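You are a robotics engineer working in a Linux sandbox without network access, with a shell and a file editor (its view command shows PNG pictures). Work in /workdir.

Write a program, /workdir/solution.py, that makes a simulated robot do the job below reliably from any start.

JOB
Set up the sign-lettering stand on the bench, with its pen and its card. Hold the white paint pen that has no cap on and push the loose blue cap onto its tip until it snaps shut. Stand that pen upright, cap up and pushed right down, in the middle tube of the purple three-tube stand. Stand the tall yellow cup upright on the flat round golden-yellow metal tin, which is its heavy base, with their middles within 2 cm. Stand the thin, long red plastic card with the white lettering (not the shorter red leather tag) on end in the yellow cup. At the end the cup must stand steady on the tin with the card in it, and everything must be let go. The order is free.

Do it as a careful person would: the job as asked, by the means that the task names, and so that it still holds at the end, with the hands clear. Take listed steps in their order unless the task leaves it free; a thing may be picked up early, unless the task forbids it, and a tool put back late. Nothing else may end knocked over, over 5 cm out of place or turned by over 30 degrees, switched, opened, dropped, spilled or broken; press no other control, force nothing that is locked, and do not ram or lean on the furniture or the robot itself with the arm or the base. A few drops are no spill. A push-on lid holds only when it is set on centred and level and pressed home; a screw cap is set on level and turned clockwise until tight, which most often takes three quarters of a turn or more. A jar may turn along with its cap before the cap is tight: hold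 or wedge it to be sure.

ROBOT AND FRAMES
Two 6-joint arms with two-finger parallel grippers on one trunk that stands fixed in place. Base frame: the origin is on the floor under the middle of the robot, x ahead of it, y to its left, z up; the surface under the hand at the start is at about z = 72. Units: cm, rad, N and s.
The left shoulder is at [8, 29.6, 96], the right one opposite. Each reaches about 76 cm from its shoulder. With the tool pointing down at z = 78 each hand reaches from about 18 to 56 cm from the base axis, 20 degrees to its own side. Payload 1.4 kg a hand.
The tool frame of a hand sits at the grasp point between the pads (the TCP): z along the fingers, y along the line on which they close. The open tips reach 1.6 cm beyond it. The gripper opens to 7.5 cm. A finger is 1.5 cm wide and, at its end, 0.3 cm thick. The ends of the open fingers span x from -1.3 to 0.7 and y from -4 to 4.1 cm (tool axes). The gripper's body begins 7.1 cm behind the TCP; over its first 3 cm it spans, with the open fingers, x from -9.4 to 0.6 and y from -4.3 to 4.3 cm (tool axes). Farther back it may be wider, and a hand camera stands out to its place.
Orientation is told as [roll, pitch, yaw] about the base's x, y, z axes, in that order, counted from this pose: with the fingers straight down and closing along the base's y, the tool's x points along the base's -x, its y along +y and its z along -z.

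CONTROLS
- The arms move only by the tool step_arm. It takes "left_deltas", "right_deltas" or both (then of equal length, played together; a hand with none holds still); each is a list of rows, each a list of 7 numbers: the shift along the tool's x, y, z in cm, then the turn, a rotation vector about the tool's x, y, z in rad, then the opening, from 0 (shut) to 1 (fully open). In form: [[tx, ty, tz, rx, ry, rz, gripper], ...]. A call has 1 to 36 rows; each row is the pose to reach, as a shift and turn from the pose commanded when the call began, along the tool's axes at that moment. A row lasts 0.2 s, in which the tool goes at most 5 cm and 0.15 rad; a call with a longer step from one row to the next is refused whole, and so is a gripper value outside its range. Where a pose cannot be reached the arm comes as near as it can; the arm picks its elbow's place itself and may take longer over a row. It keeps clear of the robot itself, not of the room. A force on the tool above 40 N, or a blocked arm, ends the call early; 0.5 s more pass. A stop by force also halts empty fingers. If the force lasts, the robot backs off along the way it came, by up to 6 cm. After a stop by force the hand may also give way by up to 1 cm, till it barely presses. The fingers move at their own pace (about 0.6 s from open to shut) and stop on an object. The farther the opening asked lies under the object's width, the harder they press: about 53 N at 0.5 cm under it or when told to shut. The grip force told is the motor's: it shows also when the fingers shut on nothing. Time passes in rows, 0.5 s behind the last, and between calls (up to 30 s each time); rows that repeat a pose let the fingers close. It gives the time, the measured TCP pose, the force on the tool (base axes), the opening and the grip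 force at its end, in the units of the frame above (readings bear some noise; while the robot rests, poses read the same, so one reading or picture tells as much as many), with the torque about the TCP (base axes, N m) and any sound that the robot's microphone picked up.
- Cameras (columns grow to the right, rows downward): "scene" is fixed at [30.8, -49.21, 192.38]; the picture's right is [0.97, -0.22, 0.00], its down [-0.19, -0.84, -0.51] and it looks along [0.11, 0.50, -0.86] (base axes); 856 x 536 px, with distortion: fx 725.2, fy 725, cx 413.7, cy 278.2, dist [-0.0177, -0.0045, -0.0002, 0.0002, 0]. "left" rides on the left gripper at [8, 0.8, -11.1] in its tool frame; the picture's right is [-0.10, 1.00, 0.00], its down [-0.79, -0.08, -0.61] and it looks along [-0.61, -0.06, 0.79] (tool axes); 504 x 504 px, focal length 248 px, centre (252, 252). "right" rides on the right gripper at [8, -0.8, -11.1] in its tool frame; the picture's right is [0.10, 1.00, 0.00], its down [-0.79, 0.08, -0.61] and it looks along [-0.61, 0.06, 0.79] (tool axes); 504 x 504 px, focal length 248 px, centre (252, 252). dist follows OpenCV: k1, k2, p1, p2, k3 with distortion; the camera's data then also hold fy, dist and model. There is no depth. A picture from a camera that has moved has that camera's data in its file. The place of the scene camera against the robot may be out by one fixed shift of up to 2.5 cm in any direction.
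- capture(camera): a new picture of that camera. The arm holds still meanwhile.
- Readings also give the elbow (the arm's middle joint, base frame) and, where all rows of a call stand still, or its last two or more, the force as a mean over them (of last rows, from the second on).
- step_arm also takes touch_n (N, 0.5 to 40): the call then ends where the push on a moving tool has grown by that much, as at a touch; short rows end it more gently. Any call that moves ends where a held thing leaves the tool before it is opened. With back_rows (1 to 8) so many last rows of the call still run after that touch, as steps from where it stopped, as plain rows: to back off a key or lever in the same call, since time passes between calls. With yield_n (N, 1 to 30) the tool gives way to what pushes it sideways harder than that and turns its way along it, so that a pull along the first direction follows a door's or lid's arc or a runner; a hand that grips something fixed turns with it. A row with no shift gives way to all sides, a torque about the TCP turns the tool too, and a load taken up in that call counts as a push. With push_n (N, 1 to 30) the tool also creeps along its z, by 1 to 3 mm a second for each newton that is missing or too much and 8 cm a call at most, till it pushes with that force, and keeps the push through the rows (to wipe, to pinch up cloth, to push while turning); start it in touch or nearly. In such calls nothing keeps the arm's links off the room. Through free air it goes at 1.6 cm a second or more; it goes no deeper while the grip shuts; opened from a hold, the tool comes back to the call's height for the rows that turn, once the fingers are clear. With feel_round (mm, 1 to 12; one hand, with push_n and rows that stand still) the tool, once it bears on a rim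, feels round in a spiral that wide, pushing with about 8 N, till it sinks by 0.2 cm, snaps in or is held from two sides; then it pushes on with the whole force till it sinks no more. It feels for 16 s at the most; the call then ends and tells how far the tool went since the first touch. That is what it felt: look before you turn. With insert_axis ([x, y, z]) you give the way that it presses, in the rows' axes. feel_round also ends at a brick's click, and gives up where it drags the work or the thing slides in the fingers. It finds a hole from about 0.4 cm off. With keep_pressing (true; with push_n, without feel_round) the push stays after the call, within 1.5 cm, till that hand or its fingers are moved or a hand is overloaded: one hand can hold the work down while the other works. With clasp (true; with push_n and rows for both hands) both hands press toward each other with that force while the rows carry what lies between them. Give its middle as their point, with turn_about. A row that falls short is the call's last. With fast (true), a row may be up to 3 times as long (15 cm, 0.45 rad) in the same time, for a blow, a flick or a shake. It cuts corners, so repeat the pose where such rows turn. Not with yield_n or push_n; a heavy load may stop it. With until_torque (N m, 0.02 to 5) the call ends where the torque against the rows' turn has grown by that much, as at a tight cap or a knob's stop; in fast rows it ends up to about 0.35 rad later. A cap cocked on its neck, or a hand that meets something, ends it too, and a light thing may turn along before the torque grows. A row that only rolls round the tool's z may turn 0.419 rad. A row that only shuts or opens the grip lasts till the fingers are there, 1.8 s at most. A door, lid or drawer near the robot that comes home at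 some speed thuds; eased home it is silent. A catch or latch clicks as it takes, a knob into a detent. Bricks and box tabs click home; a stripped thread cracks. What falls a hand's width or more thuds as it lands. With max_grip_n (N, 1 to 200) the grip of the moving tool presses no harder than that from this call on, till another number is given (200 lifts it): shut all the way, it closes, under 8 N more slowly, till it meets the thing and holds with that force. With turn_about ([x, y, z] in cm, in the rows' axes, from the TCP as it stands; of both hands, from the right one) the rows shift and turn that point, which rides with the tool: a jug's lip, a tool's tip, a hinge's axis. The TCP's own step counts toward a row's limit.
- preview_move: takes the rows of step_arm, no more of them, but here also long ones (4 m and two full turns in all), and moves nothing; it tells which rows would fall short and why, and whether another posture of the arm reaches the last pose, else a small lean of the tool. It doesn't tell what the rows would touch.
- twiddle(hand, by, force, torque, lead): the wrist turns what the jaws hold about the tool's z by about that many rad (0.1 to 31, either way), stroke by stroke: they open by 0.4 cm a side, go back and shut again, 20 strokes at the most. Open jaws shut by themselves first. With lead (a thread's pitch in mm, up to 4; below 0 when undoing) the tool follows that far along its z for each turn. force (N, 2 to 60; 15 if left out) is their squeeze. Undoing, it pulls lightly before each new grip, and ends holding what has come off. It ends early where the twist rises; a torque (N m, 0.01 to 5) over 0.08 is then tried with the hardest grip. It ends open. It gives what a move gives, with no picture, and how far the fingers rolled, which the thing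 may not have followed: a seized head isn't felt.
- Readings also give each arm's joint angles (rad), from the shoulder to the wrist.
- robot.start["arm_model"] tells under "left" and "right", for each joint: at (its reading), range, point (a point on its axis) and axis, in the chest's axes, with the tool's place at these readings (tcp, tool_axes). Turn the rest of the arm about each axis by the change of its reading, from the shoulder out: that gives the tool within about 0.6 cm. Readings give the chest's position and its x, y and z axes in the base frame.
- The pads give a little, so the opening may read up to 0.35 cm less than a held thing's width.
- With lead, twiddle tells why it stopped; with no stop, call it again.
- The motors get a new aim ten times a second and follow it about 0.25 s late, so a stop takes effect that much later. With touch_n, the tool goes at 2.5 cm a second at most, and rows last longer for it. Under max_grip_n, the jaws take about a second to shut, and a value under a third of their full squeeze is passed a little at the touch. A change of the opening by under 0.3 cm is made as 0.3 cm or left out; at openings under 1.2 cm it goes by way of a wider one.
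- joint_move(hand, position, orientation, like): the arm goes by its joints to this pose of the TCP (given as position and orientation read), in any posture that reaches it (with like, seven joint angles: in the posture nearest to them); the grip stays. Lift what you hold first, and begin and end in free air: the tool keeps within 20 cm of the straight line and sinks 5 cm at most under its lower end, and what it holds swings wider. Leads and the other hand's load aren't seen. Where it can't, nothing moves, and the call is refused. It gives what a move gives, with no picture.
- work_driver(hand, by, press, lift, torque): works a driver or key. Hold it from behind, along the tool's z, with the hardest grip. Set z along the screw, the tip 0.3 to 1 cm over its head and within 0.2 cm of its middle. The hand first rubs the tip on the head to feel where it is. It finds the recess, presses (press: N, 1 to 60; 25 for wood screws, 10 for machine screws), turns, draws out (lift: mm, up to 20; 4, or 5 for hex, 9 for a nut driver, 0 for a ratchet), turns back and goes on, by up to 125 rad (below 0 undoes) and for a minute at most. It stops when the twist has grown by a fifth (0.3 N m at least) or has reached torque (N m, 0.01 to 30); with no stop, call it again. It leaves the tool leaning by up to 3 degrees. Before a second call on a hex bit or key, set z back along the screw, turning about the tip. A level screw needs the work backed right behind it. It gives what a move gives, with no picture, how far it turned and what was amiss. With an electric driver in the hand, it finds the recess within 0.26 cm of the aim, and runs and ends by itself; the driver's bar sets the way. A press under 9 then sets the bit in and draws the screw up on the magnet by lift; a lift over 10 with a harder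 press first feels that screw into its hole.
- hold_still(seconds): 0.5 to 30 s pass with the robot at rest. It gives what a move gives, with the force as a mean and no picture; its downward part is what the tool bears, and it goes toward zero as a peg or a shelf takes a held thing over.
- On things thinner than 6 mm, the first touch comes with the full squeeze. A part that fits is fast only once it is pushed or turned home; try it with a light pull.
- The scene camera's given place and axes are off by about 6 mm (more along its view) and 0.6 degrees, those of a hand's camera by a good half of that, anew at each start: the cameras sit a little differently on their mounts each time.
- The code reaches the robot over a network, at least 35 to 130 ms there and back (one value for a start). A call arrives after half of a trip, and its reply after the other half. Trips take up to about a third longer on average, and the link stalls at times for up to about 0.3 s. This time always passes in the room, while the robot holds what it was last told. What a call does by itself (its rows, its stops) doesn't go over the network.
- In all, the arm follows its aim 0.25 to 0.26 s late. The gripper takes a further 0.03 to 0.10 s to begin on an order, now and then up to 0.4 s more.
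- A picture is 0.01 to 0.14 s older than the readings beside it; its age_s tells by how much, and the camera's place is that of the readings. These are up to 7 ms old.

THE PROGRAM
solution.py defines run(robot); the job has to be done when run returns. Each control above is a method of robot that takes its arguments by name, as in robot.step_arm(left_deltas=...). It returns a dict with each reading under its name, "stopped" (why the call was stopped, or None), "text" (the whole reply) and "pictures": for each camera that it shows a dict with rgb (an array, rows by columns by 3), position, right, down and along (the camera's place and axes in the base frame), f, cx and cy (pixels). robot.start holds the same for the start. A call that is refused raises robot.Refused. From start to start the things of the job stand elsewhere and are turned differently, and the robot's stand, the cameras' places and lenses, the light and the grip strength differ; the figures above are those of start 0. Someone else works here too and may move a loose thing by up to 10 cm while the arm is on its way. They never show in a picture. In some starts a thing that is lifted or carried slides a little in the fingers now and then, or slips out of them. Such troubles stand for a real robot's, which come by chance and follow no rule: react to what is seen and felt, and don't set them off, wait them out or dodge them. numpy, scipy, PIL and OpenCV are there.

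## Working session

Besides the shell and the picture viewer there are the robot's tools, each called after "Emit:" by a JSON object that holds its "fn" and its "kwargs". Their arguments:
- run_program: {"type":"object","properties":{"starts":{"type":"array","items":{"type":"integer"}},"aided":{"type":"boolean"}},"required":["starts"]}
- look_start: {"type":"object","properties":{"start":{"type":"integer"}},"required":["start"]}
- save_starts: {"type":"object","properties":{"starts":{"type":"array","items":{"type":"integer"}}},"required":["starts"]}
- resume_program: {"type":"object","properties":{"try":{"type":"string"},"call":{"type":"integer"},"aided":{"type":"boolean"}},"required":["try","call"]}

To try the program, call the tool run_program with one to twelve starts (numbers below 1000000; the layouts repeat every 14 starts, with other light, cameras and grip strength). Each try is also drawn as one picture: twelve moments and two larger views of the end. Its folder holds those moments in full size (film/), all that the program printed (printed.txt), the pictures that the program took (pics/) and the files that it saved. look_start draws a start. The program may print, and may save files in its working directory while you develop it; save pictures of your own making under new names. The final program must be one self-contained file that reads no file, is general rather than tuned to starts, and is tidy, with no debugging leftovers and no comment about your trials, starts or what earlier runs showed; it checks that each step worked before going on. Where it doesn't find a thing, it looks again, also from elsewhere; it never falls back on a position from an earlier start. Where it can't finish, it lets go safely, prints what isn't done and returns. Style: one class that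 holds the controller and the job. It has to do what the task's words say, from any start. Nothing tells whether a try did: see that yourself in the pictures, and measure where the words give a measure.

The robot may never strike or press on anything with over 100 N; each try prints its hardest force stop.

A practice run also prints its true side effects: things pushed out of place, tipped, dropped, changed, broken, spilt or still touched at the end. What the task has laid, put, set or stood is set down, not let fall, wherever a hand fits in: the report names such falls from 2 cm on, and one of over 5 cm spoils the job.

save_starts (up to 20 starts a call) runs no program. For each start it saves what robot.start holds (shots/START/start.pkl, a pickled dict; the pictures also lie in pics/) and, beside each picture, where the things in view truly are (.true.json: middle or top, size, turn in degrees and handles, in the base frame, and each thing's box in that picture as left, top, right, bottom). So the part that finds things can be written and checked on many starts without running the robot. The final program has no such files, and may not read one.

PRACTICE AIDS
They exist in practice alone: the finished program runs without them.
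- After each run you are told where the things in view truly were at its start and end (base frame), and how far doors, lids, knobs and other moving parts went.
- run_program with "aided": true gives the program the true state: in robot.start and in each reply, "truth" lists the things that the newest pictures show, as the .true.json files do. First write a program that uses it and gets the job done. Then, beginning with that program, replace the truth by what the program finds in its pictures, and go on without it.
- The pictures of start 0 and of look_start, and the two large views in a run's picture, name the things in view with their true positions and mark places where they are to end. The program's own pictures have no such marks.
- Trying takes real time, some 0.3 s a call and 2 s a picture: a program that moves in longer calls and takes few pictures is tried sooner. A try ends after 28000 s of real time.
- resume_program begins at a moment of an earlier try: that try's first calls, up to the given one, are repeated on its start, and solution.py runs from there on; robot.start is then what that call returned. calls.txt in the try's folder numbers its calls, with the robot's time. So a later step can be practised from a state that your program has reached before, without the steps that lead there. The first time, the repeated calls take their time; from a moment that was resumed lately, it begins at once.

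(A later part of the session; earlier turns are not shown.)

```bash
cd /workdir; cat dev/stub.py; cat dev/ed.py; cat dev/dry.py; cat dev/hook.py
```

```text
import sys
sys.path.insert(0,'/workdir/dev')
import hook
def run(robot):
    hook.Dev(robot).run()
def sub(f,a,b):
    f='/workdir/dev/'+f+'.py'; s=open(f).read(); assert s.count(a)==1,(f,a,s.count(a)); open(f,'w').write(s.replace(a,b))
"kinematic dry run: dry.py layouts [nperturb]"
import sys,pickle,time,io,contextlib;sys.path.insert(0,'/workdir/dev')
import numpy as np
from hook import M,NAMES
from numpy.linalg import inv,norm
np.set_printoptions(precision=1,suppress=True,linewidth=200)
CL,LAY=pickle.load(open('/workdir/dev/clutter.pkl','rb'))
class R:
    class Refused(Exception): pass
class Dry(M.SignStand):
    def __init__(s,k,rng=None,which=None,mode=None):
        r=R(); r.start=pickle.load(open(f'/workdir/shots/{k}/start.pkl','rb')); super().__init__(r)
        L=LAY[k]; st=np.array(L['paint pen stand']['centre'])*[1,1,0]; s.t=0; s.note_=[]; s.ctx=[]; s.mode=mode
        s.cl=[(n,M.pose(np.r_[(c+st)[:2],0])@M.turn(M.Z,yaw),M.block((-z[0]/2,z[0]/2),(-z[1]/2,z[1]/2),f) if abs(z[0]-z[1])>0.3 else M.lathe([(z[0]/2,f[0]),(z[0]/2,f[1])])) for n,c,z,yaw,tilt,f in CL]
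        s.edge=st[0]-21
        for t in s.things:
            T=L[NAMES[t.name]]; yaw={'pen':T['yaw']-90,'stand':0}.get(t.name,T['yaw'])
            t.pose=M.pose(np.r_[T['centre'][:2],72])@M.turn(M.Z,yaw)@t.rests[0]
        s.desc=''; s.first_seen={t.name:t.pose[0,3] for t in s.things}
        if which=='capped':
            which='pen'; s.capped=True; s.pen.parts=[s.pen.parts[0],M.cap_body(M.CAP_SEAT)]; s.things=s.things[:-1]; s.pen.pose[:2,3]=st[:2]+[-9,0]
        if which:
            t=getattr(s,which); p0=t.pose
            for _ in range(200):
                d=rng.normal(size=2); d*=rng.uniform(4,10)/norm(d); yaw=rng.uniform(-30,30) if mode!='drop' else rng.uniform(-180,180)
                t.pose=M.pose(np.r_[p0[:2,3]+d,72])@M.turn(M.Z,yaw)@M.pose(axes=p0[:3,:3],place=[0,0,p0[2,3]-72])
                if mode=='drop': t.pose=M.pose(np.r_[p0[:2,3]+d,72])@M.turn(M.Z,yaw)@t.rests[0 if which=='card' else -1]
                pts=np.vstack([M.apply(t.pose,p.cover) for p in t.parts])
                if pts[:,0].min()>s.edge and s.dist(pts,[(f,p) for f,p in s.bodies([t,*s.hands])]+[(f,p) for n,f,p in s.cl]).min()>1: break
            s.desc=f'{which} {d} {yaw:.0f}'
        s.worst={}; s.edges={}
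    def dist(s,pts,obs):
        out=[]
        for f,p in obs:
            pl=p.planes@inv(f); out.append((pts@pl[:,:3].T+pl[:,3]).max(1).min() if norm(pts[:,:2]-f[:2,3],axis=1).min()<14 else 9)
        return np.array(out)
    def study(s,*a): return True
    def look(s,hand,*w):
        for t in s.things: t.doubt=0
        s.t+=1; return True
    def red_in_cup(s):
        return norm(s.card.pose[:2,3]-s.cup.pose[:2,3])<2 and any(s.inspect(h,M.apply(s.cup.pose,s.cup.rim*M.Z),9,slant=0) for h in s.nearest_first(s.cup.pose[:3,3]))
    def trim(s,*a): pass
    def press_home(s): return True
    def hook_on(s,d):
        for dd in (0,180,90,270):
            side=M.rot(np.radians(dd)*M.Z)@M.X; lean=np.radians(13)*np.cross(side,M.Z)
            for h in (M.PEN_TIP+2,M.PEN_NECK):
                if s.solve(s.left,s.cap_pose(h*M.Z,lean))[1][0]<-0.015: s.note_.append(f'hook{dd} unreachable')
        s.move(s.left,s.cap_pose(M.PEN_SHOULDER*M.Z))
        if MEET: s.note_.append(str([s.where(s.pen)[:3,3],s.where(s.pen)[:3,2],s.left.angles,s.right.angles,[round(float(s.solve(h,s.tool(h))[1][0]),2) for h in s.hands]]).replace('array',''))
        return True
    def grasp(s,hand,thing,width):
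        s.w=width; return super().grasp(hand,thing,width)
    def drive(s,paths,**o):
        for hand,path in paths:
            prev=M.forward(hand.arm,hand.aim)[0]
            for row in path:
                f=M.forward(hand.arm,row)[0]; g=M.twist(prev,f); prev=f
                if norm(g[:3])>5 or norm(g[3:])>0.15: s.note_.append(f'ROW {norm(g[:3]):.1f} {norm(g[3:]):.2f}')
            for row in path[::2]:
                tool=s.kinematics(hand,row)[0]
                pts=np.vstack([M.apply(f,p.cover) for f,p in s.hand_bodies(hand,tool,hand.width)]+([M.apply(tool@hand.load.pose,p.cover) for p in hand.load.parts] if hand.load else []))
                if hand.load:
                    fr=tool@hand.load.pose; e=s.edges.setdefault(hand.load.name,[99,0]); e[0]=min(e[0],round(float(fr[0,3]-s.edge))); e[1]=max(e[1],round(float(s.bottom(hand.load,fr)-72)))
                if pts[:,2].min()<84:
                    d=s.dist(pts,[(f,p) for n,f,p in s.cl])
                    if d.min()<1: k=(s.cl[d.argmin()][0],'/'.join(s.ctx)); s.worst[k]=min(s.worst.get(k,9),round(float(d.min()),1))
            hand.aim=hand.angles=np.array(path[-1]); s.t+=0.2*len(path)+0.6
            hand.width=hand.opening if hand.opening>0 else (hand.width if hand.load else s.w)
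def wrap(n):
    def f(s,*a,**k):
        s.ctx.append(n+':'+','.join(x.name for x in a if hasattr(x,'name')))
        if n in('lay_down',) and a[0].load or n in('hand_over',): s.note_.append(s.ctx[-1])
        if VERB: print('  '*len(s.ctx),s.ctx[-1])
        try: return getattr(M.SignStand,n)(s,*a,**k)
        except RuntimeError as e:
            if not hasattr(e,'c'): e.c=1; s.note_.append(f"FAIL {'/'.join(s.ctx)}: {e}")
            raise
        finally: s.ctx.pop()
    f.__name__=n; return f
VERB=False; import os; MEET=os.environ.get('MEET')
for n in 'take put meet hand_over lay_down make_way park inspect cap_pen stand_pen stand_cup stand_card'.split(): setattr(Dry,n,wrap(n))
def one(a):
    k,seed,which,mode=a; t0=time.time()
    d=Dry(k,np.random.default_rng(seed),which,mode)
    with contextlib.redirect_stdout(io.StringIO() if not VERB else sys.stdout): d.run()
    n=[]
    for x in d.note_:
        if x not in n and x not in('lay_down:right','hand_over:card'): n.append(x)
    return f"{k}/{seed} {d.desc} {'ok' if not d.undone() else 'UNDONE'} t{d.t:.0f} cpu{time.time()-t0:.0f} p{d.note_.count('hand_over:card')} l{sum(x.startswith('lay') for x in d.note_)} {n[:4]} {d.worst or ''} {d.edges if os.environ.get('EDGE') else ''}"
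if __name__=='__main__':
    from multiprocessing import Pool
    ks=eval(sys.argv[1]); jobs=[(k,0,None,None) for k in ks]
    if len(sys.argv)>2: jobs=[(k,100*k+i,w,sys.argv[4] if len(sys.argv)>4 else None) for w in sys.argv[2].split(',') for k in ks for i in eval(sys.argv[3])]
    if len(jobs)==1: VERB=True; print(one(jobs[0]))
    else:
        with Pool(2) as P:
            for r in P.imap(one,jobs): print(r,flush=True)
"dev subclass: logging and overlays"
import sys,os,pickle,time,copy
import numpy as np, cv2
np.set_printoptions(precision=2,suppress=True,linewidth=170)
NAMES={'stand':'paint pen stand','tin':'wax tin','cup':'pen cup','card':'colour swatch','pen':'paint pen','cap':'paint pen cap'}
def load():
    import types
    m=types.ModuleType('main'); src=''.join(open(f'/workdir/dev/{f}.py').read() for f in('p1','p2','p3') if os.path.exists(f'/workdir/dev/{f}.py'))
    open(f'/tmp/main_{os.getpid()}.py','w').write(src)
    exec(compile(src,f'/tmp/main_{os.getpid()}.py','exec'),m.__dict__); return m
M=load()
class Spy:
    def __init__(s,r): s.r=r; s.start=r.start; s.Refused=getattr(r,'Refused',Exception); s.n=0; s.truth={t['name']:t for t in r.start.get('truth',[])}; s.last=r.start; s.fresh=dict(s.truth)
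    def __getattr__(s,k):
        def f(**kw):
            rep=getattr(s.r,k)(**kw); s.n+=1
            if 'truth' in rep: s.fresh={t['name']:t for t in rep['truth']}; s.truth.update(s.fresh)
            if 'left_position' in rep: s.last=rep
            return rep
        return f
class Dev(M.SignStand):
    out='.'
    def __init__(s,robot):
        s.f=open(os.path.join(s.out,'log.txt'),'w'); s.k=0
        super().__init__(Spy(robot))
    def log(s,*a): print(f'[{s.robot.n}]',*a,file=s.f,flush=True)
    def fit(s,view,thing,guess,reaches):
        m=super().fit(view,thing,guess,reaches)
        if len(reaches)>2 and m.quality>s.best.get(thing.name,(None,0))[1]: s.best[thing.name]=(m,m.quality)
        return m
    def fuse(s,view,thing,match):
        z=thing.pose[:3,2].copy(); ok=super().fuse(view,thing,match)
        if z@thing.pose[:3,2]<-0.5: s.log('FLIP',thing.name)
        s.fused[thing.name]=(match,ok); s.view=view; return ok
    def study(s,hand,picture,wanted):
        s.best={};s.fused={}; t0=time.time()
        state=dict(things=s.things,hands=s.hands,cov=s.cov,hand=hand.name,picture=picture,wanted=[w.name for w in wanted],truth=s.robot.fresh,extra={k:getattr(s,k) for k in('capped','card_in','cap','heard') if hasattr(s,k)})
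        s.k=s.robot.n if s.robot.n else s.k-1
        if s.out=='.':
            os.makedirs('st',exist_ok=True); pickle.dump(state,open(f'st/{s.k}.pkl','wb'))
        r=super().study(hand,picture,wanted)
        o=cv2.resize(picture['rgb'][:335,:,::-1],None,fx=2,fy=2,interpolation=cv2.INTER_CUBIC); V=M.Record(focal=picture['f'],centre=np.array([picture['cx'],picture['cy']])); txt=[]
        for th in s.things:
            m,ok=s.fused.get(th.name,(s.best.get(th.name,(None,))[0],False))
            if m is None: continue
            for a,g in zip(M.project(V,m.points),m.good): cv2.circle(o,tuple(np.round((a+.5)*2-.5).astype(int)),1,((0,255,0) if ok else (0,255,255)) if g else (0,0,255),-1)
            t=s.robot.fresh.get(NAMES[th.name]); e=''
            if ok and t and 'centre' in t: e=str((s.where(th)[:3,3]-t['centre']).round(2)).replace('  ',' ')
            txt.append(f"{th.name}{'' if ok else '?'} q{m.quality:.2f} s{m.share:.1f} m{getattr(m,'misfit',-1):.0f}{e}")
        cv2.putText(o,f'{s.k} {hand.name}',(5,25),0,0.9,(255,0,255),2)
        os.makedirs(os.path.join(s.out,'ov'),exist_ok=True); cv2.imwrite(os.path.join(s.out,f'ov/{s.k:03d}.jpg'),o)
        s.log('look',hand.name[0],[w.name for w in wanted],r,'%.1fs'%(time.time()-t0),' | '.join(txt))
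        s.img=o
        return r
    def attempt(s,step,*a):
        if getattr(s,'fails',0)>=s.maxfail and step.__name__ not in('park','lay_down','recover','let_go'): return False
        r=super().attempt(step,*a); s.fails=getattr(s,'fails',0)+(not r); return r
    def recover(s):
        if getattr(s,'fails',0)<s.maxfail: super().recover()
    maxfail=8
    def note(s,reply):
        super().note(reply)
        extra=[l for l in reply['text'].split('\n') if not l.startswith(('left_','right_','t:','chest','left joints','right joints','truth'))]
        if extra or reply['stopped']: s.log('  reply',reply['stopped'],extra)
def traced(name):
    def f(s,*a,**k):
        d=lambda x:getattr(x,'name',None) or (str(x[:3,3].round(1)) if isinstance(x,np.ndarray) and x.shape==(4,4) else (str(x) if isinstance(x,(int,float,str)) else '.'))
        try: r=getattr(M.SignStand,name)(s,*a,**k)
        except RuntimeError as e:
            s.log('FAIL',name,*map(d,a),e); raise
        x=''
        if name in('move','travel'):
            g=M.twist(a[1],s.tool(a[0])); x=f"err {g[:3]} {np.degrees(g[3:]).round(1)} F{s.robot.last[a[0].name+'_wrist_force']}"
        if name=='grip': x=f"w {a[0].width} f {s.robot.last[a[0].name+'_finger_force']}"
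        if name in('hook_on','press_home'): x=f'{r} {s.cap_offset()} {np.degrees((M.inv(s.where(s.pen))@s.where(s.cap))[:2,2])}'
        if name in('take','red_in_cup'): x=r
        s.log(name,*map(d,a),x); return r
    f.__name__=name; return f
for n in 'move travel grip take put release meet hand_over find cap_pen stand_pen stand_cup stand_card hook_on press_home lay_down red_in_cup fetch'.split():
    if hasattr(M.SignStand,n): setattr(Dev,n,traced(n))

class Drop(Dev):
    """practice only: lets a load fall once, half way through its nth carry"""
    plan=None; maxfail=6
    def play(s,hand,rows):
        if s.plan and hand.load is not None and len(rows)>12:
            name='capped' if hand.load is s.pen and s.capped else hand.load.name
            if name==s.plan[0]:
                s.nth=getattr(s,'nth',0)+1
                if s.nth==s.plan[1]:
                    share,tip=s.plan[2:]; s.plan=None; k=int(len(rows)*share); Dev.play(s,hand,rows[:k]); key=hand.name+'_deltas'
                    w=min(1,(hand.width+2)/7.5); up=s.tool(hand)[2,:3]*(3 if tip else 0); ax=(s.tool(hand)[:3,:3].T@np.cross(np.cross(M.Z,s.tool(hand)[:3,1]),M.Z)) if 0 else np.array([1.,0,0])
                    R=[[*map(float,up*a),*map(float,ax*tip*a),0.] for a in np.linspace(0,1,10)[1:]]
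                    s.robot.step_arm(**{key:R+[R[-1][:6]+[w]]*5+[[*map(float,up*(1+2*a)),*R[-1][3:6],w] for a in (.3,.6,1)]*bool(tip)+([[*map(float,up*3*a),*map(float,ax*tip*a),w] for a in np.linspace(1,0,10)[1:]] if tip else [])})
                    s.log('DROPPED',name); return Dev.play(s,hand,rows[k:] if len(rows)>k else rows[-1:])
        return Dev.play(s,hand,rows)
```

```bash
cd /workdir; awk 'length>120{print FILENAME":"FNR": "$0}' dev/p[123].py
```

```text
dev/p1.py:116:     return solid(np.vstack([np.c_[x + r * np.cos(angle), r * np.sin(angle), np.full(36, z)] for r, z in profile]), colour)
dev/p1.py:157:     plain = dict(mark=np.zeros(3), round=True, mouth=None, landmarks=(), width=None, support=None, pose=None, holder=None,
dev/p1.py:160:         "stand": dict(parts=[plate] + tubes, colour="purple", rests=[upright(2.4)], patch=(25, 200), mark=-Z, round=False,
dev/p1.py:163:         "cup": dict(parts=[cup], colour="yellow", rests=[upright(4.5), lying(3.2)], patch=(15, 180), mouth=(4.5, 3.03, 2.4, 1.17),
dev/p1.py:165:         "card": dict(parts=[card], colour="red", rests=[lying(0.16), lying(1.47) @ turn(Z, 90)], patch=(3, 32), round=False,
dev/p1.py:203:             * ramp(saturation * (1 + shade * ramp(value, 90, 60) + glare * ramp(value, 100, 150)), least - 0.08, least + 0.08)
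dev/p1.py:208:     return Record(opponent=rgb @ OPPONENT.T, like=like, focal=picture["f"], centre=np.array([picture["cx"], picture["cy"]]),
dev/p1.py:272:     clear = (points[:, 2] > 3) & (pixels.min(1) > 5) & (pixels[:, 0] < 2 * view.centre[0] - 5) & (pixels[:, 1] < LAST_ROW)
dev/p1.py:286:     rings = [apply(frame, np.c_[radius * np.cos(angle), radius * np.sin(angle), np.full(24, end)]) for radius in (rim, inner)]
dev/p1.py:341:     for point, axis, turned in zip(arm.point, arm.axis, np.moveaxis(rot(arm.axis * (angles - arm.at)[..., None]), -3, 0)):
dev/p2.py:61:                 trust = found * (pixels[:, 1] < 292) * np.minimum(norm(sides, axis=1) / 9, 4) / (1 + (4 * offsets / reach) ** 2)
dev/p2.py:174:             trust = found * np.where(colours == "white", 0.35, 1) / (1 + (3 * offsets / reach) ** 2) / (0.12 + found.sum() / 200)
dev/p2.py:191:             return [Record(pose=pose(PADS) @ turn(Y, angle) @ pose(-PADS) @ thing.pose @ pose(slide * Z), freedom=thing.freedom)
dev/p2.py:202:             if depth * norm(ray) > 48 or not thing.patch[0] < area * (depth / view.focal) ** 2 / norm(ray) < thing.patch[1]:
dev/p2.py:216:             rests = [turn(Y, slant) @ rest for rest in thing.rests for slant in ([0] if rest[2, 2] > 0.9 else [-10, 10])]
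dev/p2.py:229:         return (0.5, 0.5, 0.3, 0.15, 0.15, 0.3) if thing.support.rim > thing.support.seat else (1.5, 1.5, 0.1, 0.01, 0.01, 0)
dev/p2.py:272:             if match.quality > least_quality + 0.04 and match.share > 1.8 * least_share and self.credible(view, thing, match):
dev/p2.py:289:         system = np.linalg.qr(np.vstack([system, np.eye(1, 8) / 0.3]), mode="r")[1:7]  # edges may all lie a bit out or in
dev/p2.py:349:         """Plays rows of joint angles, given as (hand, rows) with rows of equal length. Returns why it stopped, if it did."""
dev/p2.py:388:                 share = np.linspace(0, 1, 2 + int(1.5 * np.abs(change) @ np.maximum(np.array([60, 55, 50, 25, 22, 5]) / pace, 10)))[1:]
dev/p2.py:443:         """Goes to a pose by the lowest way that keeps clear of the things and the other hand, and a load over the bench."""
dev/p2.py:448:         least = BENCH + 11 - lower[2, 3] if hand.load is None else BENCH + HOVER - self.bottom(hand.load, lower @ hand.load.pose)
dev/p2.py:462:             room, away = self.clearance(hand, frames, width, obstacles, sag), norm(frames[:, None, :2, 3] - ends[:, :2], axis=2)
dev/p2.py:488:             room = min(self.clearance(hand, [frames[index]], width or hand.width, obstacles)[0] for hand, frames in options)
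dev/p3.py:14:         aside = pose(np.c_[x, np.full(len(x), place[1] + 24 * other.side), BENCH + z]) @ turn(Z, yaw) @ pose(axes=tool[:3, :3])
dev/p3.py:72:         """For each tilt of a grip from above, how well the hand gets a thing over its support: 1 is with room to spare."""
dev/p3.py:107:         """Goes toward a grip in steps, looking before each and after the last. False if the thing has gone elsewhere."""
dev/p3.py:210:         x, y, yaw, slant, index = grid((-7, -3, 1), range(-15, 16, 3), range(0, 360, 15), (0, -15, 15, -30, 30), range(len(rests)))
dev/p3.py:214:         cost = np.abs(slant) + ((y + 3 * hand.side) / 6) ** 2 + (frames[:, 0, 3] - 44) ** 2 / 30 - 2 * frames[:, :2, 2].sum(1)
dev/p3.py:228:         self.settle_at(thing, pose([*self.where(thing)[:2, 3], BENCH]) @ turn(Z, yaw[best]) @ rests[best], None, ON_BENCH)
dev/p3.py:283:         x, y, z, yaw, rise, roll = grid((42, 47), (-10, 0, 10), (13, 18, 24), range(0, 360, 15), (-20, 0, 20, 40), range(0, 360, 15))
dev/p3.py:285:         offer, index = grid(np.flatnonzero(self.solve(giver, offers @ inv(thing.pose))[1] > 0.05), np.argsort(unfit)[:10]).astype(int)
dev/p3.py:290:             cost += 10 * np.max([strain(hand.arm, self.solve(hand, frames)[0], offers[:, :3, 3], offers[:, :3, 2]) ** 2 @ STIFFNESS
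dev/p3.py:314:         grasp = self.meet(giver, hand_pose(thing.handle * Z, yaws, tilt) @ pose((0.3 if thing.round else -0.3) * X), width)
dev/p3.py:364:         self.bear([(self.solve(self.left, self.cap_pose((PEN_NECK - depth) * Z - 0.18 * slant * side, slant * lean))[0][0],
```

```bash
cd /workdir; cat dev/p1.py dev/p2.py dev/p3.py > /tmp/all.py; python3 - <<'E'
import ast,re,collections
src=open('/tmp/all.py').read(); t=ast.parse(src)
words=collections.Counter(re.findall(r'[A-Za-z_]\w*',src))
for n in ast.walk(t):
    if isinstance(n,(ast.FunctionDef,ast.ClassDef)) and words[n.name]<2: print('unused def',n.name)
for n in t.body:
    if isinstance(n,ast.Assign):
        for x in ast.walk(n.targets[0]):
            if isinstance(x,ast.Name) and words[x.id]<2: print('unused const',x.id)
for f in ast.walk(t):
    if isinstance(f,ast.FunctionDef):
        st={x.id for x in ast.walk(f) if isinstance(x,ast.Name) and isinstance(x.ctx,ast.Store)}|{a.arg for a in f.args.args}
        ld={x.id for x in ast.walk(f) if isinstance(x,ast.Name) and isinstance(x.ctx,ast.Load)}
        u=st-ld-{'_','self'}
        if u: print(f.name,u)
st=collections.Counter(x.attr for x in ast.walk(t) if isinstance(x,ast.Attribute) and isinstance(x.ctx,ast.Store))
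ld=collections.Counter(x.attr for x in ast.walk(t) if isinstance(x,ast.Attribute) and isinstance(x.ctx,ast.Load))
print([a for a in st if a not in ld])
E
diff -r bak/v23 dev 2>/dev/null | grep -v '^Only' | head; (export OMP_NUM_THREADS=1 OPENBLAS_NUM_THREADS=1; python3 dev/dry.py 'range(14)' | sed 's/cpu[0-9]*//' > /tmp/dry_before.txt; cat /tmp/dry_before.txt)
```

```text
unused def __init__
hand_bodies {'hand'}
['stand']
0/0  ok t284  p1 l1 []  
1/0  ok t267  p1 l1 []  
2/0  ok t278  p1 l1 []  
3/0  ok t283  p1 l1 []  
4/0  ok t280  p1 l1 []  
5/0  ok t279  p1 l1 []  
6/0  ok t277  p1 l1 []  
7/0  ok t276  p1 l1 []  
8/0  ok t277  p1 l1 []  
9/0  ok t286  p1 l1 []  
10/0  ok t281  p1 l1 []  
11/0  ok t281  p1 l1 []  
12/0  ok t280  p1 l1 []  
13/0  ok t277  p1 l1 []  
```

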